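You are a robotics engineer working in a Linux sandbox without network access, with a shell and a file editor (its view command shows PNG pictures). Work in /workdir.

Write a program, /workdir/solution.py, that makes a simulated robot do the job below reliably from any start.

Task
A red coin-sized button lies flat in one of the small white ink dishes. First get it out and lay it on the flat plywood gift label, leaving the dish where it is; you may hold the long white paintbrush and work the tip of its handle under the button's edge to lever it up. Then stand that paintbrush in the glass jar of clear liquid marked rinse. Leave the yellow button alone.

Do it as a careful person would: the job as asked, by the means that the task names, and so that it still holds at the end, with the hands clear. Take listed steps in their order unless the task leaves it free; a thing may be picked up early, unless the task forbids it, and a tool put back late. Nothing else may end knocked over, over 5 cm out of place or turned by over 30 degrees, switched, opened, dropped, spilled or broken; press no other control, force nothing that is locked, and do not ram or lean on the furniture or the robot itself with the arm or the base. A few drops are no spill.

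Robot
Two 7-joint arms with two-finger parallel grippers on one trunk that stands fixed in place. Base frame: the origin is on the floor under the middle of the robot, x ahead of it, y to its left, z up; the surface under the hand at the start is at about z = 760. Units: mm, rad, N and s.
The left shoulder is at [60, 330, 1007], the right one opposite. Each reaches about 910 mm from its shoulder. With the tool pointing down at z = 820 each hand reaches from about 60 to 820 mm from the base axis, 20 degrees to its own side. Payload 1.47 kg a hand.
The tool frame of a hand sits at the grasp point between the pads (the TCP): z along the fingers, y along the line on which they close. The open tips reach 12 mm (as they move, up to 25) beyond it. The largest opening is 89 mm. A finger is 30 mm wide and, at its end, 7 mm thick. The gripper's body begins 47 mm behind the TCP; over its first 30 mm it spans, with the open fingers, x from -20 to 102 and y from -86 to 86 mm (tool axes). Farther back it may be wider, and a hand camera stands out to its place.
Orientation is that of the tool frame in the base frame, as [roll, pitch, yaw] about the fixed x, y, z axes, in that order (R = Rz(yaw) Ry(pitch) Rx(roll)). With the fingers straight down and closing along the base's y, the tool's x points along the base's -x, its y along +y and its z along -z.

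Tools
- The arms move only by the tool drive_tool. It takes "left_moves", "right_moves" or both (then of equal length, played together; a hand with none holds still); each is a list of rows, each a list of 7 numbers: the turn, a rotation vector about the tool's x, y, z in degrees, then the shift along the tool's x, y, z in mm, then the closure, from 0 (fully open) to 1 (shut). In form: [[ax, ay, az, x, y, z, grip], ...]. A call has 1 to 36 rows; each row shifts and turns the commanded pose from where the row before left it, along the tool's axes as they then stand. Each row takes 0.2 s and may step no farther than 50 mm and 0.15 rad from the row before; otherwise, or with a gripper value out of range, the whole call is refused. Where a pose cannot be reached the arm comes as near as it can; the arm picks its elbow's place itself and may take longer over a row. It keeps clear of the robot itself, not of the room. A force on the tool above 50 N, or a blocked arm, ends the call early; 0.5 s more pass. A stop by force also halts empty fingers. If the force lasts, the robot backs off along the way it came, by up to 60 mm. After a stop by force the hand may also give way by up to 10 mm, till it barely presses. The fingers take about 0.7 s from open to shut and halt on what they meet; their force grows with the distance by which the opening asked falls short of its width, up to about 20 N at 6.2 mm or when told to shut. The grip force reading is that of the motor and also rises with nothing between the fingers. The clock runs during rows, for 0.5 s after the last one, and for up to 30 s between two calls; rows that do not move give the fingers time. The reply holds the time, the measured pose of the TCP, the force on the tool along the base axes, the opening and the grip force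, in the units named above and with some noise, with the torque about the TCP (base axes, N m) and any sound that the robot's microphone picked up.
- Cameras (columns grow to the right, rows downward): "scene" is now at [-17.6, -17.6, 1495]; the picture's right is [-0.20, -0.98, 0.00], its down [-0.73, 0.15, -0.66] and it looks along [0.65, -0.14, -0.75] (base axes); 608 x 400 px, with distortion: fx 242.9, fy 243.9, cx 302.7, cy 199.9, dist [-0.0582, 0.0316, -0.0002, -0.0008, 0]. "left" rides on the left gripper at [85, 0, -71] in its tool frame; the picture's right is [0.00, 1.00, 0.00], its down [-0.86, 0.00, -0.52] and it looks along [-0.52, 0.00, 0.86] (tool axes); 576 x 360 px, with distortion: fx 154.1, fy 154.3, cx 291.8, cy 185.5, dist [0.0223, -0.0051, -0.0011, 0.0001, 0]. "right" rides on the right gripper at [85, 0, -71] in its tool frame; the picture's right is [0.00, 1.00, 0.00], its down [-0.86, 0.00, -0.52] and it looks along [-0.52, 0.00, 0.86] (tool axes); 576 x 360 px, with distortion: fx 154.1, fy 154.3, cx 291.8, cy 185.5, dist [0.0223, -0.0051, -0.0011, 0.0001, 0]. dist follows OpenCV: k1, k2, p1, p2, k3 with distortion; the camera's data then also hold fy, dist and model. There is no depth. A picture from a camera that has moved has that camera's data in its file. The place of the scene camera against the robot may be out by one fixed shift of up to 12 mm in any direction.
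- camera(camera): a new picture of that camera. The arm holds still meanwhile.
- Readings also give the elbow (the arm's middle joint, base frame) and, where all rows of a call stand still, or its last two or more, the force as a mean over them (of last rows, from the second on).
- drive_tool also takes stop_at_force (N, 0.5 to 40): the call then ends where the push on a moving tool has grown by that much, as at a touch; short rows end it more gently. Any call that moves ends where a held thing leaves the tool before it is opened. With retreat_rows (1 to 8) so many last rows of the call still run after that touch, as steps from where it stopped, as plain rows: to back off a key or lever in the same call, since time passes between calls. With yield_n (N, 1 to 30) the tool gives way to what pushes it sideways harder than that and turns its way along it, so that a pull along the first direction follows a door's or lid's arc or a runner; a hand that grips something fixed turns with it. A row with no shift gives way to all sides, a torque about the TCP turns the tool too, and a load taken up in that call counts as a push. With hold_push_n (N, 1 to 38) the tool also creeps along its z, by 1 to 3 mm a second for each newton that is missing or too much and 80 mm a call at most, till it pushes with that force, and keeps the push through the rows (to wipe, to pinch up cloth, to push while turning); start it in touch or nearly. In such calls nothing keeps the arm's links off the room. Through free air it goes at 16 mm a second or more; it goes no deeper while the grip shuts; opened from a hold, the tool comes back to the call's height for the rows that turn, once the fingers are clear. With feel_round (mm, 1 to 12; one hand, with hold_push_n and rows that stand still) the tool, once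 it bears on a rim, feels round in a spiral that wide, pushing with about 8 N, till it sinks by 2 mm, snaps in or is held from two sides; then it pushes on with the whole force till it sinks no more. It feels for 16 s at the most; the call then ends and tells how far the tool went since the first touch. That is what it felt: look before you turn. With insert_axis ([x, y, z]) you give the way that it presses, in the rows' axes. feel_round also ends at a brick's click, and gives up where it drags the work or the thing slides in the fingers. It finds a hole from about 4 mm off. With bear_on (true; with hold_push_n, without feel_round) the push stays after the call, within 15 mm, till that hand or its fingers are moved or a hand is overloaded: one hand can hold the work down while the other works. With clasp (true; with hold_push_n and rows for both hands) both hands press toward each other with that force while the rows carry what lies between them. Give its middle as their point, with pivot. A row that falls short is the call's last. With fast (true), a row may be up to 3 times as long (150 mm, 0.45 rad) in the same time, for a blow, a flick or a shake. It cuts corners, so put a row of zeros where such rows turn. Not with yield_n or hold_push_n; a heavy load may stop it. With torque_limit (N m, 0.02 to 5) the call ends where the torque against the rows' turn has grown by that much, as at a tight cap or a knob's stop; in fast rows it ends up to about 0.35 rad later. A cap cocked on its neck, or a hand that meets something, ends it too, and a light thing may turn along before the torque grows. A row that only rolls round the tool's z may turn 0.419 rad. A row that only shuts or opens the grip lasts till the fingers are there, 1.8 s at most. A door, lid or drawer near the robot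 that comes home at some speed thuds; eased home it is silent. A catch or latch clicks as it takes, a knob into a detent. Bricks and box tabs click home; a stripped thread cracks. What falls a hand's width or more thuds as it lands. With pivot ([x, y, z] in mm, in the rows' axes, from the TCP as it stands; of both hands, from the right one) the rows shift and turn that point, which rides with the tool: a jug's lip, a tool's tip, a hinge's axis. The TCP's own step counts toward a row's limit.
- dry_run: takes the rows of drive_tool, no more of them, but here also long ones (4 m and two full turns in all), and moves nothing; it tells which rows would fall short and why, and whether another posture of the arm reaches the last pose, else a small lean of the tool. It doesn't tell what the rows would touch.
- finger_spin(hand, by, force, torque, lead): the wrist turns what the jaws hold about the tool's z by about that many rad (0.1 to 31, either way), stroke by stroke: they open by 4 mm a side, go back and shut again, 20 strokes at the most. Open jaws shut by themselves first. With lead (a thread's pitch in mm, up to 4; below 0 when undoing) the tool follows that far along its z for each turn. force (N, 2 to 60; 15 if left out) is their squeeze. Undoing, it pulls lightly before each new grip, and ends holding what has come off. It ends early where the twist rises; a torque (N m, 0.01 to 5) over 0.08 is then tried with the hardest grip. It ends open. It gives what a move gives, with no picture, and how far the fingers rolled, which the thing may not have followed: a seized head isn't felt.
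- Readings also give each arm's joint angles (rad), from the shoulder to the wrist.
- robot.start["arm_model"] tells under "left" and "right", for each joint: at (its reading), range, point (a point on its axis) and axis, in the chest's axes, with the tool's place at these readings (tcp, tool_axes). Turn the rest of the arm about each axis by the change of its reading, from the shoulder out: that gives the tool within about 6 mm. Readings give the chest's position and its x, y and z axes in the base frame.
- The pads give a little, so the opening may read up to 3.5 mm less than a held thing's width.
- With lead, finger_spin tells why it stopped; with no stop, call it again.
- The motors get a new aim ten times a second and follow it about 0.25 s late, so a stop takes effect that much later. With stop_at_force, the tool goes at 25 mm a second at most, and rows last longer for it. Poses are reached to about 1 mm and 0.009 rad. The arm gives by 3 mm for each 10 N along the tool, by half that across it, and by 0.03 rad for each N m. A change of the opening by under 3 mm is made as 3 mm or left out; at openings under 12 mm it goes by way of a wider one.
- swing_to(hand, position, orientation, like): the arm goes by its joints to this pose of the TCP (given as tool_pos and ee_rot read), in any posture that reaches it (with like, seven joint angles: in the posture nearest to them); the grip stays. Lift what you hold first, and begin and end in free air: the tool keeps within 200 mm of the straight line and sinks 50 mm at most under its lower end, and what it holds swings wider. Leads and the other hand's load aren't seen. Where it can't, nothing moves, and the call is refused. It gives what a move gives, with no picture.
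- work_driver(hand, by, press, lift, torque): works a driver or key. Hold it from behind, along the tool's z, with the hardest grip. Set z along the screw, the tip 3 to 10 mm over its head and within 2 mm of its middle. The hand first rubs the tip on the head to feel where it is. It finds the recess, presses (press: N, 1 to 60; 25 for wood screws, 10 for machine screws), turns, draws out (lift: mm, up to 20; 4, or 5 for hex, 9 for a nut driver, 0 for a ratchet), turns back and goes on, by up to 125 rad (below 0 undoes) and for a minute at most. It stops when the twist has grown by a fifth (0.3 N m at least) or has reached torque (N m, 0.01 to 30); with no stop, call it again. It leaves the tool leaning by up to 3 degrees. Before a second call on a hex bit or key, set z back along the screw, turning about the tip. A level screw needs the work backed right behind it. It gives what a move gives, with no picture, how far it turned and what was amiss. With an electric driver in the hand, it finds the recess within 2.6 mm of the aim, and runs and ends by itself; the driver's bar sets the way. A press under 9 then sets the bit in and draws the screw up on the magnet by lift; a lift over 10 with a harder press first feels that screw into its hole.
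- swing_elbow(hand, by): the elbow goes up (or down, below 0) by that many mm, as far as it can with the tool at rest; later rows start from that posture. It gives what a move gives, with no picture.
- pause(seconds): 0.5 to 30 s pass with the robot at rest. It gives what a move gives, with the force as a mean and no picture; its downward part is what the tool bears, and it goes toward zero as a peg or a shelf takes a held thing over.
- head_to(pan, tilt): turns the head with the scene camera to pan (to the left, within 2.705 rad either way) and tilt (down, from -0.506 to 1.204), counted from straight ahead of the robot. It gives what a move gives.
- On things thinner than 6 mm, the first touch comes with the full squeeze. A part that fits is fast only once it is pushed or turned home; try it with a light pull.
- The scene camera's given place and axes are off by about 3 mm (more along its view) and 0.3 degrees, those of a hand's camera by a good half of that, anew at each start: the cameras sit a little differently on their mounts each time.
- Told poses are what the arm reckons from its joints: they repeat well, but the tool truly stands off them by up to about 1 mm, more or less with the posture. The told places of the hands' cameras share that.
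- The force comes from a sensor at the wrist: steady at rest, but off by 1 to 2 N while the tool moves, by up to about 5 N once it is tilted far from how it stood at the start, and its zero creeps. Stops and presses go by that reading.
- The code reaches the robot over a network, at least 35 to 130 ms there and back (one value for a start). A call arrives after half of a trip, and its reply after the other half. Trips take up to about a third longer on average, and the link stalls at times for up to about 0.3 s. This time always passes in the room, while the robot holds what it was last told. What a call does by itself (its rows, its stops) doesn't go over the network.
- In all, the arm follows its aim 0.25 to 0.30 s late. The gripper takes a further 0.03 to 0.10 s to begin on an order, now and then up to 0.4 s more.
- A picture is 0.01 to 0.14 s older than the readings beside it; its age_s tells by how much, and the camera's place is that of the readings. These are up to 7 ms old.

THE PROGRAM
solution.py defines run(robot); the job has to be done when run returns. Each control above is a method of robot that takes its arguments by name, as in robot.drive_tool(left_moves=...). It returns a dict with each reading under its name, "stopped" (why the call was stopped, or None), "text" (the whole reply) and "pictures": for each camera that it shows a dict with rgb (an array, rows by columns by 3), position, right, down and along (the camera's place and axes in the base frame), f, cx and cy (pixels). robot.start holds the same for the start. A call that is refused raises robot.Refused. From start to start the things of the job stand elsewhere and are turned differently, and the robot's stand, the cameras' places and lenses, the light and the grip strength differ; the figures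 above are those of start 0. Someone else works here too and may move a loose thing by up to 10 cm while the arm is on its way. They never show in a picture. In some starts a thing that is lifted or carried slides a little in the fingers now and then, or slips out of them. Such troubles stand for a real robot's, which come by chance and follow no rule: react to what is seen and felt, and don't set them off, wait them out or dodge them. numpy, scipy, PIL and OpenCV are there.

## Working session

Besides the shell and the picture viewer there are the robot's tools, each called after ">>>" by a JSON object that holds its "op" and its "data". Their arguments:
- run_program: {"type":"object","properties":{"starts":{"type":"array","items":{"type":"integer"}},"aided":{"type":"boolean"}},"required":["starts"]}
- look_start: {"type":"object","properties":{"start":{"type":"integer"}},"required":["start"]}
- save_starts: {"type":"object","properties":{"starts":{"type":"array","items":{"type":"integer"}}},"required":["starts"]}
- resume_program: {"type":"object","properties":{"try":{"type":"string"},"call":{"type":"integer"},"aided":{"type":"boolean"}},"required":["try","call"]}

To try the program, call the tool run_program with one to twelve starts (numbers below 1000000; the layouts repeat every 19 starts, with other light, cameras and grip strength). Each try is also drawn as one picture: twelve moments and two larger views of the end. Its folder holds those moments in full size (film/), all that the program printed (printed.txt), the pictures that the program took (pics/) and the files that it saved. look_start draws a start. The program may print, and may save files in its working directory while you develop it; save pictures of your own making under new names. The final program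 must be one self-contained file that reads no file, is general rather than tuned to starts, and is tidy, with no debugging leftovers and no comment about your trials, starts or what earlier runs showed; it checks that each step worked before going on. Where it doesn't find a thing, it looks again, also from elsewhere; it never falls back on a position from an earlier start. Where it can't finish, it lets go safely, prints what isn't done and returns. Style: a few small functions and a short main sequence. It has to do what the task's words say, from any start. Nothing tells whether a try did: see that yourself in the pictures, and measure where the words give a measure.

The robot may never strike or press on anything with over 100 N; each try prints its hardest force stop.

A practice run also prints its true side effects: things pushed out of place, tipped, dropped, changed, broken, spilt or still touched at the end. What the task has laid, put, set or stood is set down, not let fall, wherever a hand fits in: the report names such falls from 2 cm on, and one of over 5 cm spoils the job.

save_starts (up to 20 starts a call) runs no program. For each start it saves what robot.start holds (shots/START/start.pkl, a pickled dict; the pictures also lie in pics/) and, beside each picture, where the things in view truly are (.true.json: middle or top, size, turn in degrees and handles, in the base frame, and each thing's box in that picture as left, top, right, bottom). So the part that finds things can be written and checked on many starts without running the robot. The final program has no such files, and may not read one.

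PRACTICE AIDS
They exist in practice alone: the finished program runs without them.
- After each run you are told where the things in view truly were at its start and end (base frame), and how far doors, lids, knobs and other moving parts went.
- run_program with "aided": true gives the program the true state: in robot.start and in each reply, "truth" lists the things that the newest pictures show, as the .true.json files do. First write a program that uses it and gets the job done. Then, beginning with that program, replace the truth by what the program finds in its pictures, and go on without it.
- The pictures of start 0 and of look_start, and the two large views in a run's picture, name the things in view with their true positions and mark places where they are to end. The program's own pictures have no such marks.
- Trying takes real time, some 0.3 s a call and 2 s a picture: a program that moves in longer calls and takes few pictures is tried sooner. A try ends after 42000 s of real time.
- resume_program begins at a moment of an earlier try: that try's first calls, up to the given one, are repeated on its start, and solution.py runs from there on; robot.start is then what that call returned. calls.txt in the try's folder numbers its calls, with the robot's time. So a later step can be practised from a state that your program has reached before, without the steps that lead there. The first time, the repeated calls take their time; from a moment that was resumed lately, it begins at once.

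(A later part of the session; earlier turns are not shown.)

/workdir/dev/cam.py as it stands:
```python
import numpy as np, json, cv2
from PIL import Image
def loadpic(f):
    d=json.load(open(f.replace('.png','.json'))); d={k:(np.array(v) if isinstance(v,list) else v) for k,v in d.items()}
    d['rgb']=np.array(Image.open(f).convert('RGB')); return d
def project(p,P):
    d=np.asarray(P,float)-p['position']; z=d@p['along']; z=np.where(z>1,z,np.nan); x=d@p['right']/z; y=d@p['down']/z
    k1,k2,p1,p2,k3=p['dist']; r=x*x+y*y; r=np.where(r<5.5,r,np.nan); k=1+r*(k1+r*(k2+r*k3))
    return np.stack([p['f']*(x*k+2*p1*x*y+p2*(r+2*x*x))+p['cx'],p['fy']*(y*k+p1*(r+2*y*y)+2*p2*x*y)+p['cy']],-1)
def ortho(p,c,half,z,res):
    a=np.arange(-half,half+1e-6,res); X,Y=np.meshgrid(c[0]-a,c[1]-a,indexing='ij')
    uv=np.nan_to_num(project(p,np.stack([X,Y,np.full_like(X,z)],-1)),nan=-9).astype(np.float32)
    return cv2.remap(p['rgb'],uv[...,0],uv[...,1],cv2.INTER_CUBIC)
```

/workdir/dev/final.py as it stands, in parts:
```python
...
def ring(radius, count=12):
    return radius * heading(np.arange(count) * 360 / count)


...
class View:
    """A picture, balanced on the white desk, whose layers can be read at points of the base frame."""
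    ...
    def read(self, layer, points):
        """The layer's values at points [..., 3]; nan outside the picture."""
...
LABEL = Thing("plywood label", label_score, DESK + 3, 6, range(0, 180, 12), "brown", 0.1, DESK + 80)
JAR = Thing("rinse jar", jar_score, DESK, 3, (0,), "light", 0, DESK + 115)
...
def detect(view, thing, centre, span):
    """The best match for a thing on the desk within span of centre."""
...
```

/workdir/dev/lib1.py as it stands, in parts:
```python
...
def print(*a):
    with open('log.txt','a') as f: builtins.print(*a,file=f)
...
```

View /workdir/v.png

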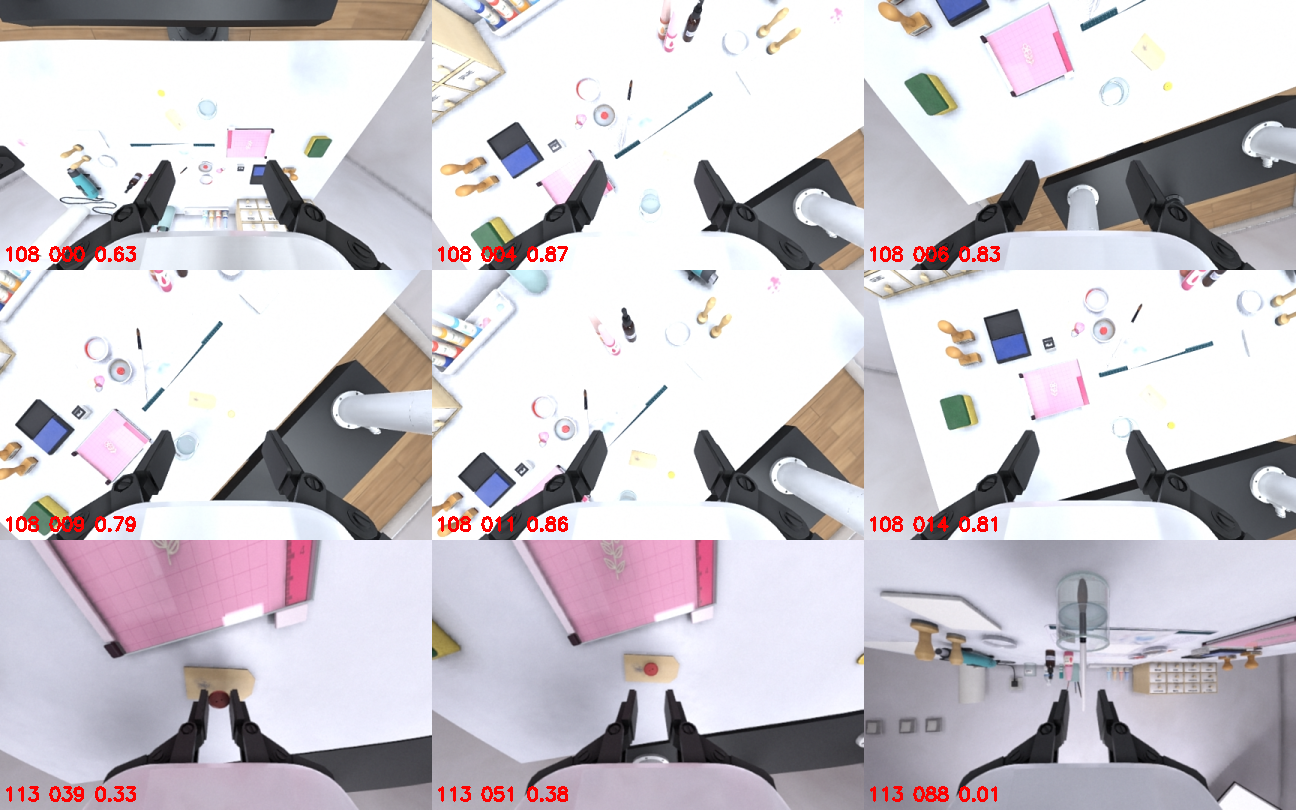

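```bash
cd /workdir/dev; cat > ov.py <<'EOF'
import glob,sys
from cam import loadpic
from final import *
np.set_printoptions(precision=2,suppress=True,linewidth=220)
def P(d): return sorted(glob.glob(f'/workdir/runs/{d}/pics/*left.png'),key=lambda f:int(f.split('/')[-1].split('_')[0]))
def px(p,pt):
    v=View(p); v.layers.update({k:p['rgb'][...,i].astype(np.float32) for i,k in enumerate('RGB')})
    return [int(np.nan_to_num(np.nanmedian(v.read(k,pt+ring(12))))) for k in 'RGB']
if __name__=='__main__':
  import warnings; warnings.simplefilter('ignore')
  L=np.array([449,-19,763.]);J=np.array([392,111,760.])
  for f in P('037_start108')[:46]:
    p=loadpic(f); v=View(p); c=np.array(p['position'])
    print(f[-12:-9],c.astype(int),int(p['rgb'].mean()),f"{(p['rgb'][:180].max(axis=2)>=247).mean():.2f}",px(p,L),f"L{detect(v,LABEL,L,12).score:.2f} J{detect(v,JAR,J,12).score:.2f}",end=' | ' if int(f[-12:-9])%2 else '\n')
EOF
python3 ov.py
```

```text
000 [ 277  150 1195] 203 0.63 [255, 254, 235] L0.00 J0.00
004 [ 561    0 1139] 221 0.87 [255, 255, 254] L0.00 J0.00
006 [ 392  200 1130] 196 0.83 [255, 254, 223] L0.15 J0.00
009 [ 398  -40 1139] 206 0.79 [254, 254, 222] L0.19 J1.62 | 011 [ 557 -157 1141] 221 0.86 [254, 254, 222] L0.26 J0.00 | 014 [ 483  214 1140] 216 0.81 [254, 254, 245] L0.00 J0.00
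016 [ 464  291 1112] 207 0.84 [254, 254, 239] L0.06 J0.00
018 [ 563    0 1139] 216 0.83 [255, 254, 243] L0.00 J0.84
021 [ 391  199 1128] 198 0.84 [255, 255, 230] L0.01 J0.00 | 024 [ 397  -40 1138] 202 0.76 [254, 252, 212] L0.45 J1.86
026 [516 -72 935] 217 0.90 [236, 218, 183] L0.63 J2.88
028 [ 561    1 1140] 221 0.87 [254, 255, 254] L0.00 J0.00
031 [803 147 973] 216 0.82 [254, 254, 227] L0.27 J0.00 | 033 [ 393  198 1129] 199 0.84 [254, 254, 234] L0.00 J0.00 | 036 [ 397  -39 1141] 206 0.78 [254, 254, 223] L0.21 J2.34
038 [530 166 970] 210 0.86 [254, 254, 218] L0.00 J0.00
041 [ 557 -157 1140] 215 0.81 [254, 243, 204] L0.56 J0.00 | 043 [ 484  212 1141] 212 0.79 [254, 254, 234] L0.09 J0.00 | 046 [ 465  292 1111] 205 0.84 [254, 254, 234] L0.13 J0.00
048 [518 -76 934] 223 0.93 [254, 242, 202] L0.36 J2.55
051 [ 560    2 1140] 218 0.84 [254, 254, 251] L0.00 J0.00 | 053 [ 393  198 1129] 203 0.85 [255, 255, 243] L0.00 J0.00 | 056 [ 398  -36 1140] 209 0.80 [254, 254, 233] L0.02 J0.87
058 [ 557 -159 1140] 219 0.84 [254, 253, 213] L0.41 J0.00
061 [ 484  214 1139] 219 0.84 [254, 254, 254] L0.00 J0.00 | 063 [ 464  292 1110] 211 0.85 [255, 254, 249] L0.00 J0.00 | 067 [519 -74 934] 222 0.92 [254, 241, 201] L0.37 J2.53 | 069 [ 559    1 1141] 219 0.85 [255, 255, 254] L0.00 J0.00 | 072 [ 393  198 1130] 203 0.84 [254, 254, 242] L0.00 J0.00
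074 [ 397  -38 1139] 209 0.80 [254, 254, 234] L0.02 J0.00
076 [ 558 -157 1140] 221 0.86 [254, 254, 224] L0.25 J0.00
079 [ 483  213 1138] 216 0.82 [254, 254, 245] L0.00 J0.00 | 081 [ 464  291 1109] 207 0.85 [254, 254, 239] L0.12 J0.00 | 085 [518 -74 937] 219 0.90 [245, 228, 189] L0.55 J2.66 | 087 [ 561    1 1139] 220 0.86 [254, 254, 254] L0.00 J0.00 | 090 [802 141 972] 218 0.84 [255, 254, 232] L0.24 J0.00
092 [ 392  198 1129] 197 0.83 [254, 254, 228] L0.09 J0.00
095 [ 397  -39 1141] 212 0.81 [254, 255, 245] L0.00 J0.00 | 097 [ 558 -158 1140] 223 0.87 [254, 254, 228] L0.13 J0.00 | 100 [ 483  213 1140] 209 0.77 [254, 254, 225] L0.22 J0.00
102 [ 465  292 1110] 205 0.84 [254, 254, 234] L0.12 J0.00
105 [519 -74 935] 217 0.90 [242, 224, 187] L0.61 J2.69 | 107 [ 561    0 1141] 214 0.81 [254, 254, 236] L0.00 J2.09 | 109 [529 168 972] 220 0.93 [254, 254, 249] L0.00 J0.00 | 112 [ 393  199 1130] 198 0.84 [255, 255, 230] L0.03 J0.00
114 [573 682 971] 191 0.39 [254, 254, 240] L0.00 J0.00
```

```bash
cd /workdir && cmp solution.py dev/final.py && cmp solution.py dev/final_r036.py && echo same && sed -n 1,330p solution.py
```

```text
same
"""Lay the red button on the plywood label, then stand the white brush in the rinse jar.

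The left hand does the job and finds things with its own camera. Lengths are in mm, angles in degrees.
"""
from collections import namedtuple
from contextlib import suppress

import cv2
import numpy as np
from scipy.ndimage import map_coordinates
from scipy.spatial.transform import Rotation

DESK = 760.0
UP = np.array([0.0, 0.0, 1.0])
CLEAR = DESK + 255      # height of the fingertips for wide looks, above everything
STATIONS = [(540, 15, 30), (340, 220, 15), (380, -20, 30), (540, -140, 30), (460, 220, 30), (380, 300, 0)]  # x, y, lean
TIP = 25.0              # how far the nearly shut fingertips reach beyond the TCP
FULL_OPENING = 89.0
SHOULDER = np.array([60.0, 330.0, 1007.0])
STRETCH = (190, 644)    # the span from shoulder to wrist that the elbow allows
MATCH = 0.42            # the least score that counts as having seen a thing
SLIDE = 15              # the longest way that the button is slid without a new look
ATTEMPTS = 12


class Setback(Exception):
    """A step did not work."""


def require(condition, complaint):
    if not condition:
        raise Setback(complaint)


# ---------------------------------------------------------------- geometry

def rotation(roll, pitch, yaw):
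    return Rotation.from_euler("xyz", [roll, pitch, yaw], degrees=True).as_matrix()


def wrap(angle):
    return (angle + 180) % 360 - 180


def direction(way):
    return np.degrees(np.arctan2(way[1], way[0]))


def heading(angle):
    a = np.radians(angle)
    return np.stack([np.cos(a), np.sin(a), 0 * a], axis=-1)


def at_height(point, z):
    return np.array([point[0], point[1], z], float)


def apart(a, b):
    return np.hypot(a[0] - b[0], a[1] - b[1])


def ring(radius, count=12):
    return radius * heading(np.arange(count) * 360 / count)


def grid(*ranges):
    return np.stack(np.meshgrid(*ranges, indexing="ij"), axis=-1).reshape(-1, len(ranges))


def placed(at, axis, shape):
    """A flat shape's points (along, across), laid out at each of many poses: [pose, point, 3]."""
    return at[:, None] + np.asarray(shape, float) @ np.stack([axis, np.cross(UP, axis)], axis=1)


# ---------------------------------------------------------------- seeing

class View:
    """A picture, balanced on the white desk, whose layers can be read at points of the base frame."""

    def __init__(self, picture, shift=0):
        self.camera, self.origin = picture, np.array(picture["position"]) + shift
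        rgb = picture["rgb"].astype(np.float32)
        coloured = cv2.GaussianBlur(rgb, (0, 0), 1).max(axis=2) < 247    # overexposed pixels have lost their colour
        pixels = rgb[:len(rgb) // 2][coloured[:len(rgb) // 2]]
        level = pixels.sum(axis=1)
        white = np.median(pixels[level >= np.percentile(level, 60)], axis=0)
        r, g, b = cv2.split(cv2.GaussianBlur(rgb, (0, 0), 0.6) / white)
        self.layers = {
            "light": g,
            "dark": np.clip(0.6 - g, 0, None),
            "red": (r - g - abs(g - b)) / (r + 0.1),
            "tan": np.clip(1 - np.hypot(g / (r + 0.01) - 0.87, b / (r + 0.01) - 0.68) / 0.25, 0, 1),
            "brown": r - b,
            "bristle": np.clip(0.6 - g, 0, None) * np.clip((r - b) / 0.04, 0, 1),
            "pink": r - g,
            "glass": np.clip(g - r, -0.04, 0.12) * (g > 0.45) * coloured,
        }

    def read(self, layer, points):
        """The layer's values at points [..., 3]; nan outside the picture."""
        c = self.camera
        x, y, z = ((points - self.origin).reshape(-1, 3) @ np.c_[c["right"], c["down"], c["along"]]).T
        z = np.where(z > 0.4 * np.hypot(x, y), z, np.nan)
        x, y = x / z, y / z
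        k1, k2, p1, p2, k3 = c["dist"]
        rr = x * x + y * y
        k = 1 + rr * (k1 + rr * (k2 + rr * k3))
        u = c["cx"] + c["f"] * (x * k + 2 * p1 * x * y + p2 * (rr + 2 * x * x))
        v = c["cy"] + c["fy"] * (y * k + 2 * p2 * x * y + p1 * (rr + 2 * y * y))
        values = map_coordinates(self.layers[layer], np.nan_to_num([v, u], nan=-9), order=1, cval=np.nan)
        return values.reshape(points.shape[:-1])


def rank(values, share):
    """A quantile over the points of each pose; unseen points count as 0."""
    return np.sort(np.nan_to_num(values), axis=1)[:, round(share * (values.shape[1] - 1))]


def peak(poses, scores, share):
    """The middle of the poses that reach this share of the best score."""
    weights = np.clip(scores - share * scores.max(), 0, None) + 1e-12
    return weights @ poses / weights.sum()


def button_score(view, at, axis):
    """A red disc with no red around it."""
    inside, outside = (view.read("red", at[:, None] + ring(r)) for r in (8.5, 15.5))
    return (rank(inside, 0.1) - rank(outside, 0.8)) / 0.4


def label_score(view, at, axis):
    """A rectangle of plywood with no plywood around it."""
    edge = np.r_[grid([-0.7, -0.35, 0, 0.35, 0.7], [-1, 1]), grid([-1, 1], [-0.3, 0.3])]
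    inside, outside = (view.read("tan", placed(at, axis, edge * size)) for size in ((39, 19), (52, 32)))
    return rank(inside, 0.15) - rank(outside, 0.95)


def jar_score(view, at, axis):
    """A greenish rim above a greenish disc of liquid."""
    rim, beyond = (view.read("glass", at[:, None] + ring(r, 24) + 65 * UP) for r in (31.3, 37))
    liquid, around = (view.read("glass", at[:, None] + ring(r) + 28 * UP) for r in (25, 52))
    return np.clip(rank(rim - beyond, 0.35) / 0.02, 0, None) * np.clip((rank(liquid, 0.45) - rank(around, 0.6)) / 0.03, 0, 1)


def dish_score(view, at, axis):
    """A white rim around a darker pool."""
    rim, pool = (view.read("light", at[:, None] + ring(r, 24)) for r in (37.5, 32.5))
    return rank(rim - pool, 0.25) / 0.3


def brush_score(view, at, axis):
    """A white handle, a black ferrule with its middle at the pose, and brown bristles, along axis."""
    def along(layer, places, side=0):
        return view.read(layer, placed(at, axis, [(x, side) for x in places]))
    head = (-17, -8, 0, 8, 17, 27, 35)
    handle = rank(along("light", (-24, -35, -50, -70)), 0)
    sides = np.minimum(rank(along("light", head, 9), 0.6), rank(along("light", head, -9), 0.6))
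    contrast = np.minimum(handle, sides) - along("light", head).max(axis=1)
    bristles = along("brown", (25, 29, 33)).mean(axis=1) - along("brown", (-12, 0, 12)).mean(axis=1).clip(-0.02)
    return np.nan_to_num(np.minimum(contrast, 3 * bristles)) / 0.6


# A thing is sought at its height, on a grid of steps and yaws, where its layer exceeds the cue.
# The fingertips stand at hover for a close look at it, and when they carry it.
Thing = namedtuple("Thing", "name score height step yaws layer cue hover")
BUTTON = Thing("red button", button_score, DESK + 7, 3, (0,), "red", 0.1, DESK + 80)
LABEL = Thing("plywood label", label_score, DESK + 3, 6, range(0, 180, 12), "brown", 0.1, DESK + 80)
JAR = Thing("rinse jar", jar_score, DESK, 3, (0,), "light", 0, DESK + 115)
BRUSH = Thing("white brush", brush_score, DESK + 8, 2.5, range(0, 360, 6), "dark", 0.1, DESK + 115)
DISH = Thing("ink dish", dish_score, DESK + 15, 1.5, (0,), "light", 0, None)
Sighting = namedtuple("Sighting", "at yaw score")


def detect(view, thing, centre, span):
    """The best match for a thing on the desk within span of centre."""
    def scores(poses):
        return thing.score(view, np.c_[poses[:, :2], np.full(len(poses), thing.height)], heading(poses[:, 2]))
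    steps = np.arange(-span, span + 1, thing.step)
    spots = grid(centre[0] + steps, centre[1] + steps, [thing.height])
    spots = spots[(spots[:, 0] > 200) & (spots[:, 0] < 880) & (view.read(thing.layer, spots) > thing.cue)]
    if not len(spots):
        return Sighting(centre, 0, 0)
    layers = [np.c_[spots[:, :2], np.full(len(spots), yaw)] for yaw in thing.yaws]
    best = np.concatenate(layers)[np.concatenate([scores(poses) for poses in layers]).argmax()]
    fine = np.linspace(-2, 2, 17)
    poses = best + grid(fine * thing.step, fine * thing.step, fine * 3 if len(thing.yaws) > 1 else [0])
    match = scores(poses)
    x, y, yaw = peak(poses, match, 0.75)
    return Sighting(np.array([x, y, thing.height]), yaw, match.max())


def camera_error(view, position, axes):
    """How far the hand camera sits from its told place (tool axes), by the outline of the open fingertips."""
    outline = np.array([(16, 51, z, 0, 1, 0) for z in (-3, 0, 3, 6)] + [(16, y, 8.8, 0, 0, 1) for y in (47, 48, 49, 50)])
    points, outward = np.hsplit(np.r_[outline, outline * [1, -1, 1, 1, -1, 1]], 2)
    shifts = grid(*[np.arange(-7, 7.1, 0.4)] * 3)
    inner, outer = (view.read("dark", position + (points + side * outward - shifts[:, None]) @ axes.T) for side in (-1, 1))
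    return peak(shifts, (inner - outer).mean(axis=1), 0.92)


def brush_in_hand(arm):
    """The held brush's tip (tool axes) and its pitch away from the palm, by the three edges along its head."""
    view = arm.view()
    poses = grid(np.arange(-30, 30, 0.25), np.arange(-30, 40, 0.5))

    def point(poses, along, radius=0):
        axis, back = (heading(poses[..., 1] + turn)[..., [0, 2, 1]] for turn in (0, -90))
        return np.array([0, 0, 21.5]) + (poses[..., :1] + along) * axis + radius * back

    def edge(layer, outside, inside, radius):
        low, high = (view.read(layer, arm.position + point(poses, x, radius) @ arm.axes.T) for x in (outside, inside))
        return np.clip(np.nan_to_num(high - low), 0, None)
    match = np.sqrt(edge("dark", 40.5, 43.5, 4.5) * edge("brown", 80.5, 83.5, 4.5)) * (0.3 + 2 * edge("bristle", 108, 105, 0))
    require(match.max() > 0.1, "the brush sits badly in the hand")
    best = peak(poses, match, 0.8)
    return point(best, 106), best[1]


# ---------------------------------------------------------------- moving

def bearing(point):
    return direction(point - SHOULDER)


def stretch(position, axes):
    """The span from shoulder to wrist that a pose needs. A pose is (position of the TCP, tool axes)."""
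    span = position - 247 * axes[:, 2] - SHOULDER
    along = span @ axes[:, 2]
    return np.hypot(along, np.linalg.norm(span - along * axes[:, 2]) - 76)


def within_reach(position, axes):
    return position - max(0, stretch(position, axes) - STRETCH[1]) * heading(bearing(position))


def lean_for(point, wanted=0):
    """The outward lean of the hand, nearest to the wanted one, with which the fingertips reach a point."""
    for lean in sorted(np.arange(-30, 60, 0.5), key=lambda lean: abs(lean - wanted)):
        axes = rotation(180, -lean, bearing(point))
        if STRETCH[0] < stretch(point - TIP * axes[:, 2], axes) < STRETCH[1] - 1:
            return lean
    raise Setback("a place is out of reach")


def hand_pose(point, turn=0, lean=0):
    """The fingertips at a point, with the camera on the far side of the hand or turned away from there."""
    axes = rotation(0, -lean_for(point, lean), bearing(point)) @ rotation(180, 0, turn)
    return point - TIP * axes[:, 2], axes


class Arm:
    """The left arm with its gripper and camera."""

    def __init__(self, robot):
        self.robot, self.reply = robot, robot.start
        self.opening = FULL_OPENING
        self.taken_at = None    # the pose at which the thing in the hand was picked up
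        self.seen = {}          # where each thing was last known to be
        self.dishes = []        # the dishes that were last seen around the button
        self.pinches = []       # where the fingers have gone for the button so far
        self.camera_error = camera_error(View(robot.start["pictures"]["left"]), self.position, self.axes)

    @property
    def position(self):
        return np.array(self.reply["left_tool_pos"])

    @property
    def axes(self):
        return rotation(*np.degrees(self.reply["left_ee_rot"]))

    @property
    def tips(self):
        return self.position + TIP * self.axes[:, 2]

    @property
    def width(self):
        return self.reply["left_gripper_width"]

    def squeezes(self, force):
        return self.reply["left_finger_force"] > force and self.width > 3

    def view(self):
        return View(self.robot.camera(camera="left")["pictures"]["left"], self.axes @ self.camera_error)

    def rows(self, position, axes, step=30):
        """Rows to a pose that keep within reach and turn the wrist the way its range allows."""
        def angles(position, axes, twist):
            roll, pitch, yaw = Rotation.from_matrix(axes).as_euler("xyz", degrees=True)
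            middle = bearing(position) + twist
            return np.array([roll % 360, pitch, middle + wrap(yaw - middle)])
        start = angles(self.position, self.axes, np.degrees(self.reply["left_joint angles"][6]))
        swing, way = angles(position, axes, 0) - start, position - self.position
        count = int(max(np.linalg.norm(way) / step, abs(swing).sum() / 8)) + 1
        rows, here, frame = [], self.position, self.axes
        for share in np.arange(1, count + 1) / count:
            turned = rotation(*(start + share * swing))
            there = within_reach(self.position + share * way, turned) if share < 1 else position
            turn = Rotation.from_matrix(frame.T @ turned).as_rotvec(degrees=True)
            rows.append(np.r_[turn, frame.T @ (there - here), 1 - self.opening / FULL_OPENING].tolist())
            here, frame = there, turned
        return rows

    def drive(self, rows, **options):
        self.reply = self.robot.drive_tool(left_moves=rows, **options)
        closed_on_nothing = not self.squeezes(4) and self.width < self.opening + 1
        if self.taken_at is not None and (closed_on_nothing or "left the tool" in str(self.reply["stopped"])):
            self.taken_at = None
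            raise Setback("the held thing slipped out")

    def move(self, position, axes, step=30, **options):
        """Head for a pose; tells whether the way was free."""
        rows = self.rows(position, axes, step)
        for first in range(0, len(rows), 36):
            self.drive(rows[first:first + 36], **options)
            if self.reply["stopped"]:
                return False
        return True

    def go(self, position, axes):
        require(self.move(position, axes) and np.linalg.norm(self.position - position) < 10, "the arm fell short")

    def shift(self, by, step=30, **options):
        return self.move(self.position + by, self.axes, step, **options)

    def grip(self, opening):
        self.opening = opening
        self.drive([[0, 0, 0, 0, 0, 0, 1 - opening / FULL_OPENING]])

    def touch(self, depth):
        """Sink slowly until the hand meets something."""
```

```bash
cd /workdir && sed -n 330,622p solution.py
```

```text
        """Sink slowly until the hand meets something."""
        self.shift(-depth * UP, 0.6, stop_at_force=1.5)

    def land(self, position, axes, height=60):
        """Come down on a pose from above, and go on from there until the hand meets something."""
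        self.go(position + height * UP, axes)
        if self.move(position, axes, 5, stop_at_force=4):
            self.touch(20)

    def rise(self, height):
        """Take the fingertips up to a height, slowly at first."""
        if self.tips[2] < DESK + 15:
            self.shift(14 * UP, 3)
        if self.tips[2] < height:
            self.move(within_reach(self.position + (height - self.tips[2]) * UP, self.axes), self.axes)


# ---------------------------------------------------------------- finding, picking up and setting down

def look_pose(thing, sighting):
    """The hand above a thing: over the brush's balance point, and beside the jar, which a held brush would hide."""
    point = at_height(sighting.at, thing.hover)
    if thing is BRUSH:
        point -= 60 * heading(sighting.yaw)
        return hand_pose(point, np.clip(wrap(sighting.yaw - bearing(point)), -165, 165))
    return hand_pose(point + (100 if thing is JAR else 0) * heading(bearing(point) + 90))


def candidates(arm, thing):
    """Where a thing may be: where it was last, then whatever is most like it from each station."""
    if thing in arm.seen:
        yield arm.seen[thing]
    for x, y, lean in STATIONS:
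        arm.go(*hand_pose(np.array([x, y, CLEAR]), lean=lean))
        yield detect(arm.view(), thing, (x, y), 450)


def find(arm, thing):
    """Hover over a thing and give its place, once a close look has found it right under the hand."""
    for sighting in candidates(arm, thing):
        for _ in range(4):
            if sighting.score < MATCH:
                break
            arm.go(*look_pose(thing, sighting))
            expected, sighting = sighting, detect(arm.view(), thing, sighting.at, 130)
            if sighting.score >= MATCH and apart(sighting.at, expected.at) < 12:
                arm.seen[thing] = sighting
                return sighting
    raise Setback(f"the {thing.name} was not found")


def pick_up(arm, position, axes, width):
    """Land the fingers on both sides of a thing of this width and pinch it; tells whether they have it."""
    arm.land(position, axes)
    surface = arm.position[2]
    # The fingers close in small steps and just clear of the surface, so that they drag no dish along.
    for _ in range(3):
        if arm.position[2] < surface + 0.65:
            arm.shift((surface + 0.9 - arm.position[2]) * UP)
    while arm.opening - 3.1 > width + 0.3 and not arm.squeezes(4):
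        arm.grip(arm.opening - 3.1)
    arm.touch(3)
    while arm.opening > 0 and arm.width > width - 3.5 and not arm.squeezes(12):
        arm.grip(max(arm.opening - 3.1, 0))
    if arm.squeezes(12) and abs(arm.width - width) < 3.5:
        arm.taken_at = arm.position, arm.axes
    else:
        arm.grip(arm.width + 4)
    return arm.taken_at is not None


def let_go(arm):
    arm.taken_at = None
    arm.grip(arm.width + 2.7)


def set_down(arm, position, axes):
    """Lower the held thing until it rests at about this pose, and leave it there."""
    arm.land(position + 10 * UP, axes, 20)
    let_go(arm)
    arm.shift(UP)
    arm.grip(arm.opening + 3.5)
    arm.rise(BUTTON.hover)


def withdraw(arm):
    """Put back what the hand still holds, and take the hand up clear of everything."""
    with suppress(Setback, arm.robot.Refused):
        if arm.taken_at is not None:
            position, axes = arm.taken_at
            arm.rise(DESK + 200)
            arm.go(within_reach(position + 120 * UP, axes), axes)
            set_down(arm, position, axes)
    with suppress(Setback, arm.robot.Refused):
        arm.rise(CLEAR)


# ---------------------------------------------------------------- making room for the fingers

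def dishes_near(view, point):
    sightings = [detect(view, DISH, point + corner, 38) for corner in grid([-37, 37], [-37, 37], [0])]
    return [dish.at for dish in sightings if dish.score >= MATCH]


def platform_near(view, point):
    """Points on the pink stamping platform, if that stands beside the point."""
    around = at_height(point, DESK + 16) + np.concatenate([ring(radius, 36) for radius in (21, 25, 29)])
    pink = view.read("pink", around) > 0.18
    return around[pink & (pink.mean() < 0.5)]


def footprint(sighting, along, across):
    return placed(sighting.at[None], heading(sighting.yaw)[None], grid(along, across))[0]


def room(spot, obstacles):
    return np.hypot(*(obstacles - spot)[:, :2].T).min()


def roomier_spot(spot, obstacles):
    """The spot itself if the fingers have room round a button there, or else a short way on toward more room."""
    if room(spot, obstacles) < 31:
        for _ in range(SLIDE):
            if room(spot, obstacles) < 34.3:
                spot = max(spot + ring(1, 36), key=lambda step: room(step, obstacles))
    return spot


def slide(arm, point, way, in_dish=False):
    """Drag the button along under the shut fingertips, which reach only a little behind and beside the point.

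    In a dish only their edge presses, on the button's middle, since a button that tips takes the dish along.
    """
    point = at_height(point, DESK + 20)
    if in_dish:
        position, axes = hand_pose(point, lean=32)
        position += 15 * axes[:, 0]
    else:
        point += 7 * heading(direction(way))
        position, axes = hand_pose(point, wrap(2 * (direction(way) - bearing(point))) / 2, lean_for(point + way))
    arm.grip(0)
    arm.land(position, axes)
    if arm.tips[2] - 15 * arm.axes[2, 0] < DESK + 13.5:
        arm.shift(way, 2, hold_push_n=2.5)
    arm.rise(BUTTON.hover)


def free_button(arm):
    """Find the button; slide it on while something is in the fingers' way, or pinches there have not held."""
    label, jar = find(arm, LABEL), find(arm, JAR)
    plywood = footprint(label, range(-45, 46, 2), range(-25, 26, 2))
    for _ in range(6):
        brush = footprint(find(arm, BRUSH), range(-182, 45, 3), [0])
        button = goal = find(arm, BUTTON).at
        view = arm.view()
        dishes = dishes_near(view, button)
        arm.dishes = dishes or arm.dishes
        obstacles = [brush, jar.at + ring(36, 72)] + ([dish + ring(35, 72) for dish in dishes] or [platform_near(view, button)])
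        if room(button, plywood) > 2:
            obstacles.append(plywood)
            if sum(apart(button, pinch) < SLIDE for pinch in arm.pinches) > 1:
                goal = button + SLIDE * heading(direction(label.at - button))
        goal = roomier_spot(goal, np.concatenate(obstacles))
        if apart(goal, button) < 2.5:
            return button
        slide(arm, button, goal - button, in_dish=any(apart(button, dish) < 30 for dish in dishes))
    return find(arm, BUTTON).at


def grip_offset(arm, brush):
    """How far ahead of the brush's balance point the fingers clear the dishes, and the knuckles the jar."""
    for offset in (0, 30, -30, 60, -60, -90):
        fingers, knuckles = (footprint(brush, offset + np.arange(-75, -44, 5), [-half, half]) for half in (21, 52))
        if min([room(dish, fingers) for dish in arm.dishes] + [room(arm.seen[JAR].at, np.r_[fingers, knuckles])]) > 41:
            return offset
    raise Setback("there is no room to take the brush")


# ---------------------------------------------------------------- the button

def button_pose(point, turn, lean):
    """A leaning hand holds the button toward the low corners of its fingers."""
    return hand_pose(point + np.clip(lean, -7, 7) * heading(bearing(point)), turn, lean)


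def carry_button(arm, turn, lean):
    """Carry the button over the label; low, so that it cannot fall far, unless the jar stands by the way."""
    label = arm.seen[LABEL]
    low = room(arm.seen[JAR].at, np.linspace(arm.tips, label.at, 50)) > 80
    height = DESK + 33 if low else BUTTON.hover
    arm.rise(height)
    arm.go(*button_pose(at_height(label.at, height), turn, lean))
    plywood = arm.view().read("tan", footprint(label, range(-40, 41, 5), range(-20, 21, 5))[None])
    return label if rank(plywood, 0.5)[0] > 0.3 else find(arm, LABEL)


def lay_button(arm):
    """Pinch the button by its edge, now and then from another side, and lay it on the label."""
    button = at_height(free_button(arm), DESK + 18)
    arm.pinches.append(button)
    lean = lean_for(button)
    turn = 90 if lean == 0 and len(arm.pinches) % 3 == 0 else 0
    arm.grip(31)
    require(pick_up(arm, *button_pose(button, turn, lean), 24), "the button could not be picked up")
    label = arm.seen[BUTTON] = carry_button(arm, turn, lean)
    set_down(arm, *button_pose(label.at, turn, lean))
    require(apart(find(arm, LABEL).at, find(arm, BUTTON).at) < 13, "the button does not lie on the label")


# ---------------------------------------------------------------- the brush

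def take_brush(arm):
    """Pick the brush up at its balance point; if there is no room there, first lay it farther along."""
    for _ in range(3):
        arm.grip(26.5)
        brush = find(arm, BRUSH)
        way = grip_offset(arm, brush) * heading(brush.yaw)
        position, axes = look_pose(BRUSH, brush._replace(at=brush.at + way))
        require(pick_up(arm, position + (DESK + 18 - BRUSH.hover) * UP, axes, 9), "the brush could not be picked up")
        if not way.any():
            del arm.seen[BRUSH]
            return
        arm.rise(DESK + 20)
        set_down(arm, arm.taken_at[0] + way, axes)
    raise Setback("the brush could not be laid clear")


def jar_poses(jar, tip, pitch, roll, azimuth):
    """The poses with the held brush, bristles down and slanting toward azimuth: beside, above and in the jar."""
    axes = rotation(180 + roll, 57, azimuth) @ rotation(0, pitch, 0)
    return [(jar + out * heading(azimuth) + up * UP - axes @ tip, axes) for out, up in ((-110, 90), (3, 90), (20, 8))]


def jar_approach(arm, jar, tip, pitch):
    """The roll and azimuth for the brush that suit the arm best."""
    def strain(way):
        stretches = [stretch(*pose) for pose in jar_poses(jar, tip, pitch, *way)]
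        return abs(way[0]) + 0.2 * abs(way[1] - bearing(jar) + 90) + 5 * max(0, max(stretches) - 620)
    for way in sorted(grid(range(-60, 61, 20), bearing(jar) + np.arange(-140, 141, 20)), key=strain)[:20]:
        routes = (arm.rows(*pose) for pose in jar_poses(jar, tip, pitch, *way)[:2])
        if all("short" not in arm.robot.dry_run(left_moves=rows[:36])["text"] for rows in routes):
            return way
    raise Setback("the jar is out of reach")


def brush_stands(view, jar, azimuth):
    """Whether the black ferrule shows in the upper middle of the jar."""
    window = jar + grid(range(36, 61, 2), range(-9, 10)) @ np.array([UP, heading(azimuth + 90)])
    return rank(view.read("dark", window[None]), 0.9)[0] > 0.16


def stand_brush(arm):
    """Take the brush, lower its bristles to the jar's floor and let it lean on the rim."""
    take_brush(arm)
    arm.rise(BRUSH.hover)
    jar = find(arm, JAR).at
    tip, pitch = brush_in_hand(arm)
    roll, azimuth = jar_approach(arm, jar, tip, pitch)
    arm.go(*jar_poses(jar, tip, pitch, roll, azimuth)[0])
    _, above, inside = jar_poses(jar, *brush_in_hand(arm), roll, azimuth)
    with suppress(Setback):     # a brush that slips out now may still come to stand in the jar
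        arm.go(*above)
        arm.move(*inside, 8, stop_at_force=3)
    require(arm.taken_at is None or arm.position[2] < inside[0][2] + 15, "the brush did not go into the jar")
    let_go(arm)
    arm.grip(30)
    arm.shift(-70 * arm.axes[:, 2])
    require(brush_stands(arm.view(), jar, azimuth), "the brush does not stand in the jar")


# ---------------------------------------------------------------- the job

def achieve(step, arm):
    """Try a step until it has worked; tells whether it has."""
    for _ in range(ATTEMPTS):
        try:
            step(arm)
            return True
        except (Setback, arm.robot.Refused) as setback:
            print(f"Setback: {setback}.")
            withdraw(arm)
    return False


def run(robot):
    arm = Arm(robot)
    robot.swing_to(hand="right", position=[200, -600, 1080], orientation=[np.pi, 0, np.pi / 2],
                   like=robot.start["right_joint angles"])
    if not achieve(lay_button, arm):
        print("Not done: the button is not on the label, and the brush is not in the jar.")
    elif not achieve(stand_brush, arm):
        print("Not done: the brush is not in the jar.")
    withdraw(arm)
```

```bash
cd /workdir && cat dev/ov.py; echo ------; cat dev/jq2.py; echo ------; cat dev/jq3.py; echo ------; cat dev/sh1.py; echo -----; cat dev/mg.py; echo ----; cat dev/mk.sh; ls; ls runs | tail -30
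```

```text
import glob,sys
from cam import loadpic
from final import *
np.set_printoptions(precision=2,suppress=True,linewidth=220)
def P(d): return sorted(glob.glob(f'/workdir/runs/{d}/pics/*left.png'),key=lambda f:int(f.split('/')[-1].split('_')[0]))
def px(p,pt):
    v=View(p); v.layers.update({k:p['rgb'][...,i].astype(np.float32) for i,k in enumerate('RGB')})
    return [int(np.nan_to_num(np.nanmedian(v.read(k,pt+ring(12))))) for k in 'RGB']
if __name__=='__main__':
  import warnings; warnings.simplefilter('ignore')
  L=np.array([449,-19,763.]);J=np.array([392,111,760.])
  for f in P('037_start108')[:46]:
    p=loadpic(f); v=View(p); c=np.array(p['position'])
    print(f[-12:-9],c.astype(int),int(p['rgb'].mean()),f"{(p['rgb'][:180].max(axis=2)>=247).mean():.2f}",px(p,L),f"L{detect(v,LABEL,L,12).score:.2f} J{detect(v,JAR,J,12).score:.2f}",end=' | ' if int(f[-12:-9])%2 else '\n')
------
import sys,pickle
from data import *
import final as N, final_r030 as O
R=[]
for pat in sys.argv[2:]:
  seen={}
  for l,p in dataset(pat):
    t=l.get('thing')
    if 'cal' not in l or t in (None,'dish') or t not in l['truth']: continue
    k=(l['name'][:-4],t,l['span']); seen[k]=seen.get(k,0)+1
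    if seen[k]>(12 if t=='jar' else 2) or (t=='brush' and l['span']>130): continue
    g=np.array(l['truth'][t][0],float)+(68.5*N.heading(l['truth'][t][1]-90) if t=='brush' else 0)
    row=[l['name'],t,l['span'],N.apart(g,l['pos']),float((p['rgb'][:180].max(axis=2)>=250).mean())]
    for M in (O,N):
        T=dict(btn=M.BUTTON,label=M.LABEL,jar=M.JAR,brush=M.BRUSH)[t]; v=M.View(p,np.array(l['R'])@l['cal'])
        s=M.detect(v,T,g,12); f=0
        if t=='jar':
            hid=lambda view,at,axis: M.jar_score(view,at,axis)*(np.hypot(*(at-g)[:,:2].T)>45)
            f=M.detect(v,T._replace(score=hid),np.array(l['pos']),450 if l['span']>130 else 200).score
        row+=[s.score,M.apart(s.at,g),f]
    R.append(row)
pickle.dump(R,open(sys.argv[1],'wb'))
------
import pickle,numpy as np
R=pickle.load(open('/tmp/a.pk','rb'))+pickle.load(open('/tmp/b.pk','rb'))
for t in('jar','btn','label','brush'):
  for span in(130,450):
    A=[r for r in R if r[1]==t and r[2]==span and (r[3]<110 or span==450 and r[3]<330)]
    if not A: continue
    a=np.array([r[5:] for r in A]); print(t,span,len(A),'old',np.percentile(a[:,0],[0,2,10,50]).round(2),'new',np.percentile(a[:,3],[0,2,10,50]).round(2),'err90',np.percentile(a[:,[1,4]],90,axis=0).round(1),'worst drop',(a[:,3]-a[:,0]).min().round(2))
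for span in(130,450):
    A=[r for r in R if r[1]=='jar' and r[2]==span]
    print(span,'false old',[round(r[7],2) for r in sorted(A,key=lambda r:-r[7])[:8]],'new',[(round(r[10],2),r[0]) for r in sorted(A,key=lambda r:-r[10])[:5]])
print([(r[0],round(r[4],2),round(r[5],2),round(r[8],2)) for r in sorted([r for r in R if r[1]=='jar' and r[2]==130 and r[3]<110],key=lambda r:r[8])[:8]])
------
import sys,pickle,json,glob
from final import *
np.set_printoptions(precision=1,suppress=True,linewidth=220)
NM={'red two-hole button':BUTTON,'plywood gift label':LABEL,'rinse jar':JAR,'white filbert brush':BRUSH}
ims=[]
for n in range(int(sys.argv[1]),int(sys.argv[2])):
    st=pickle.load(open(f'../shots/{n}/start.pkl','rb')); p=st['pictures']['left']; R=rotation(*np.degrees(st['left_ee_rot'])); pos=np.array(st['left_tool_pos'])
    e=camera_error(View(p),pos,R); v=View(p,R@e); out=[]
    for o in json.load(open(f'../shots/{n}/pics/000_left.true.json'))['things']:
        T=NM.get(o['name'])
        if T and T is not BRUSH:
            g=np.array(o['centre']); s=detect(v,T,g,15)
            hid=lambda view,at,axis: T.score(view,at,axis)*(np.hypot(*(at-g)[:,:2].T)>45)
            f=detect(v,T._replace(score=hid),pos,450)
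            out.append(f"{T.name.split()[-1][:3]} {s.score:.2f}/{f.score:.2f}")
    px=p['rgb'][:180].reshape(-1,3)
    print(n,e,np.median(px,axis=0).astype(int),f"{(px.max(axis=1)>=250).mean():.2f}",*sorted(out))
    ims.append(cv2.resize(p['rgb'],(288,180),interpolation=cv2.INTER_AREA))
cv2.imwrite('/workdir/v.png',np.vstack([np.hstack(ims[i:i+4]) for i in range(0,len(ims),4)])[...,::-1])
-----
import glob,re,sys,numpy as np
for f in sorted(glob.glob(f'/workdir/runs/{sys.argv[1]}*/log.txt')):
    T={};F={};ex=[]
    for s in open(f):
        m=re.match(r'\s*SEE (\w+) (\d+) ([\d.-]+) \[(.*?)\].*err \[(.*?)\]',s)
        if m and m[1]!='dish':
            e=np.hypot(*map(float,m[5].split())); k=m[1]+('W' if m[2]=='450' else '')
            if e<25: T.setdefault(k,[]).append((float(m[3]),e))
            else: F.setdefault(k,[]).append(float(m[3]))
        elif m and m[1]=='dish' and float(m[3])>.3: T.setdefault('dish',[]).append((float(m[3]),0))
    print(f.split('/')[3][4:],' '.join(f"{k}{min(v)[0]:.2f}"+('' if k[-1]=='W' or k=='dish' else f"({max(e for _,e in v):.1f})") for k,v in T.items()),'| false',{k:max(v) for k,v in F.items()})
----
cd /workdir; cat dev/final.py dev/shim.py $1 > solution.py; python3 -c "import solution"
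dev
pics
runs
shots
solution.py
start0
v.png
032_start2018
032_start2019
033_start0
033_start1
033_start11
033_start12
033_start5
033_start9
034_start0
034_start1
034_start11
034_start12
034_start5
034_start9
035_start5
036_start0
036_start1
036_start11
036_start12
036_start9
037_start107
037_start108
037_start109
037_start110
037_start111
037_start112
037_start113
037_start114
037_start115
037_start116
```

```bash
cd /workdir/dev && python3 ov.py && python3 - <<'E'
import cv2,glob,numpy as np
from ov import P
fs=P('037_start108')
print(len(fs))
ims=[cv2.imread(fs[i]) for i in (0,1,2,3,4,5)]
cv2.imwrite('/workdir/v.png',np.vstack([np.hstack(ims[i:i+2]) for i in (0,2,4)]))
E
```

```text
000 [ 277  150 1195] 203 0.63 [255, 254, 235] L0.00 J0.00
004 [ 561    0 1139] 221 0.87 [255, 255, 254] L0.00 J0.00
006 [ 392  200 1130] 196 0.83 [255, 254, 223] L0.15 J0.00
009 [ 398  -40 1139] 206 0.79 [254, 254, 222] L0.19 J1.62 | 011 [ 557 -157 1141] 221 0.86 [254, 254, 222] L0.26 J0.00 | 014 [ 483  214 1140] 216 0.81 [254, 254, 245] L0.00 J0.00
016 [ 464  291 1112] 207 0.84 [254, 254, 239] L0.06 J0.00
018 [ 563    0 1139] 216 0.83 [255, 254, 243] L0.00 J0.84
021 [ 391  199 1128] 198 0.84 [255, 255, 230] L0.01 J0.00 | 024 [ 397  -40 1138] 202 0.76 [254, 252, 212] L0.45 J1.86
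026 [516 -72 935] 217 0.90 [236, 218, 183] L0.63 J2.88
028 [ 561    1 1140] 221 0.87 [254, 255, 254] L0.00 J0.00
031 [803 147 973] 216 0.82 [254, 254, 227] L0.27 J0.00 | 033 [ 393  198 1129] 199 0.84 [254, 254, 234] L0.00 J0.00 | 036 [ 397  -39 1141] 206 0.78 [254, 254, 223] L0.21 J2.34
038 [530 166 970] 210 0.86 [254, 254, 218] L0.00 J0.00
041 [ 557 -157 1140] 215 0.81 [254, 243, 204] L0.56 J0.00 | 043 [ 484  212 1141] 212 0.79 [254, 254, 234] L0.09 J0.00 | 046 [ 465  292 1111] 205 0.84 [254, 254, 234] L0.13 J0.00
048 [518 -76 934] 223 0.93 [254, 242, 202] L0.36 J2.55
051 [ 560    2 1140] 218 0.84 [254, 254, 251] L0.00 J0.00 | 053 [ 393  198 1129] 203 0.85 [255, 255, 243] L0.00 J0.00 | 056 [ 398  -36 1140] 209 0.80 [254, 254, 233] L0.02 J0.87
058 [ 557 -159 1140] 219 0.84 [254, 253, 213] L0.41 J0.00
061 [ 484  214 1139] 219 0.84 [254, 254, 254] L0.00 J0.00 | 063 [ 464  292 1110] 211 0.85 [255, 254, 249] L0.00 J0.00 | 067 [519 -74 934] 222 0.92 [254, 241, 201] L0.37 J2.53 | 069 [ 559    1 1141] 219 0.85 [255, 255, 254] L0.00 J0.00 | 072 [ 393  198 1130] 203 0.84 [254, 254, 242] L0.00 J0.00
074 [ 397  -38 1139] 209 0.80 [254, 254, 234] L0.02 J0.00
076 [ 558 -157 1140] 221 0.86 [254, 254, 224] L0.25 J0.00
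079 [ 483  213 1138] 216 0.82 [254, 254, 245] L0.00 J0.00 | 081 [ 464  291 1109] 207 0.85 [254, 254, 239] L0.12 J0.00 | 085 [518 -74 937] 219 0.90 [245, 228, 189] L0.55 J2.66 | 087 [ 561    1 1139] 220 0.86 [254, 254, 254] L0.00 J0.00 | 090 [802 141 972] 218 0.84 [255, 254, 232] L0.24 J0.00
092 [ 392  198 1129] 197 0.83 [254, 254, 228] L0.09 J0.00
095 [ 397  -39 1141] 212 0.81 [254, 255, 245] L0.00 J0.00 | 097 [ 558 -158 1140] 223 0.87 [254, 254, 228] L0.13 J0.00 | 100 [ 483  213 1140] 209 0.77 [254, 254, 225] L0.22 J0.00
102 [ 465  292 1110] 205 0.84 [254, 254, 234] L0.12 J0.00
105 [519 -74 935] 217 0.90 [242, 224, 187] L0.61 J2.69 | 107 [ 561    0 1141] 214 0.81 [254, 254, 236] L0.00 J2.09 | 109 [529 168 972] 220 0.93 [254, 254, 249] L0.00 J0.00 | 112 [ 393  199 1130] 198 0.84 [255, 255, 230] L0.03 J0.00
114 [573 682 971] 191 0.39 [254, 254, 240] L0.00 J0.00
87
```

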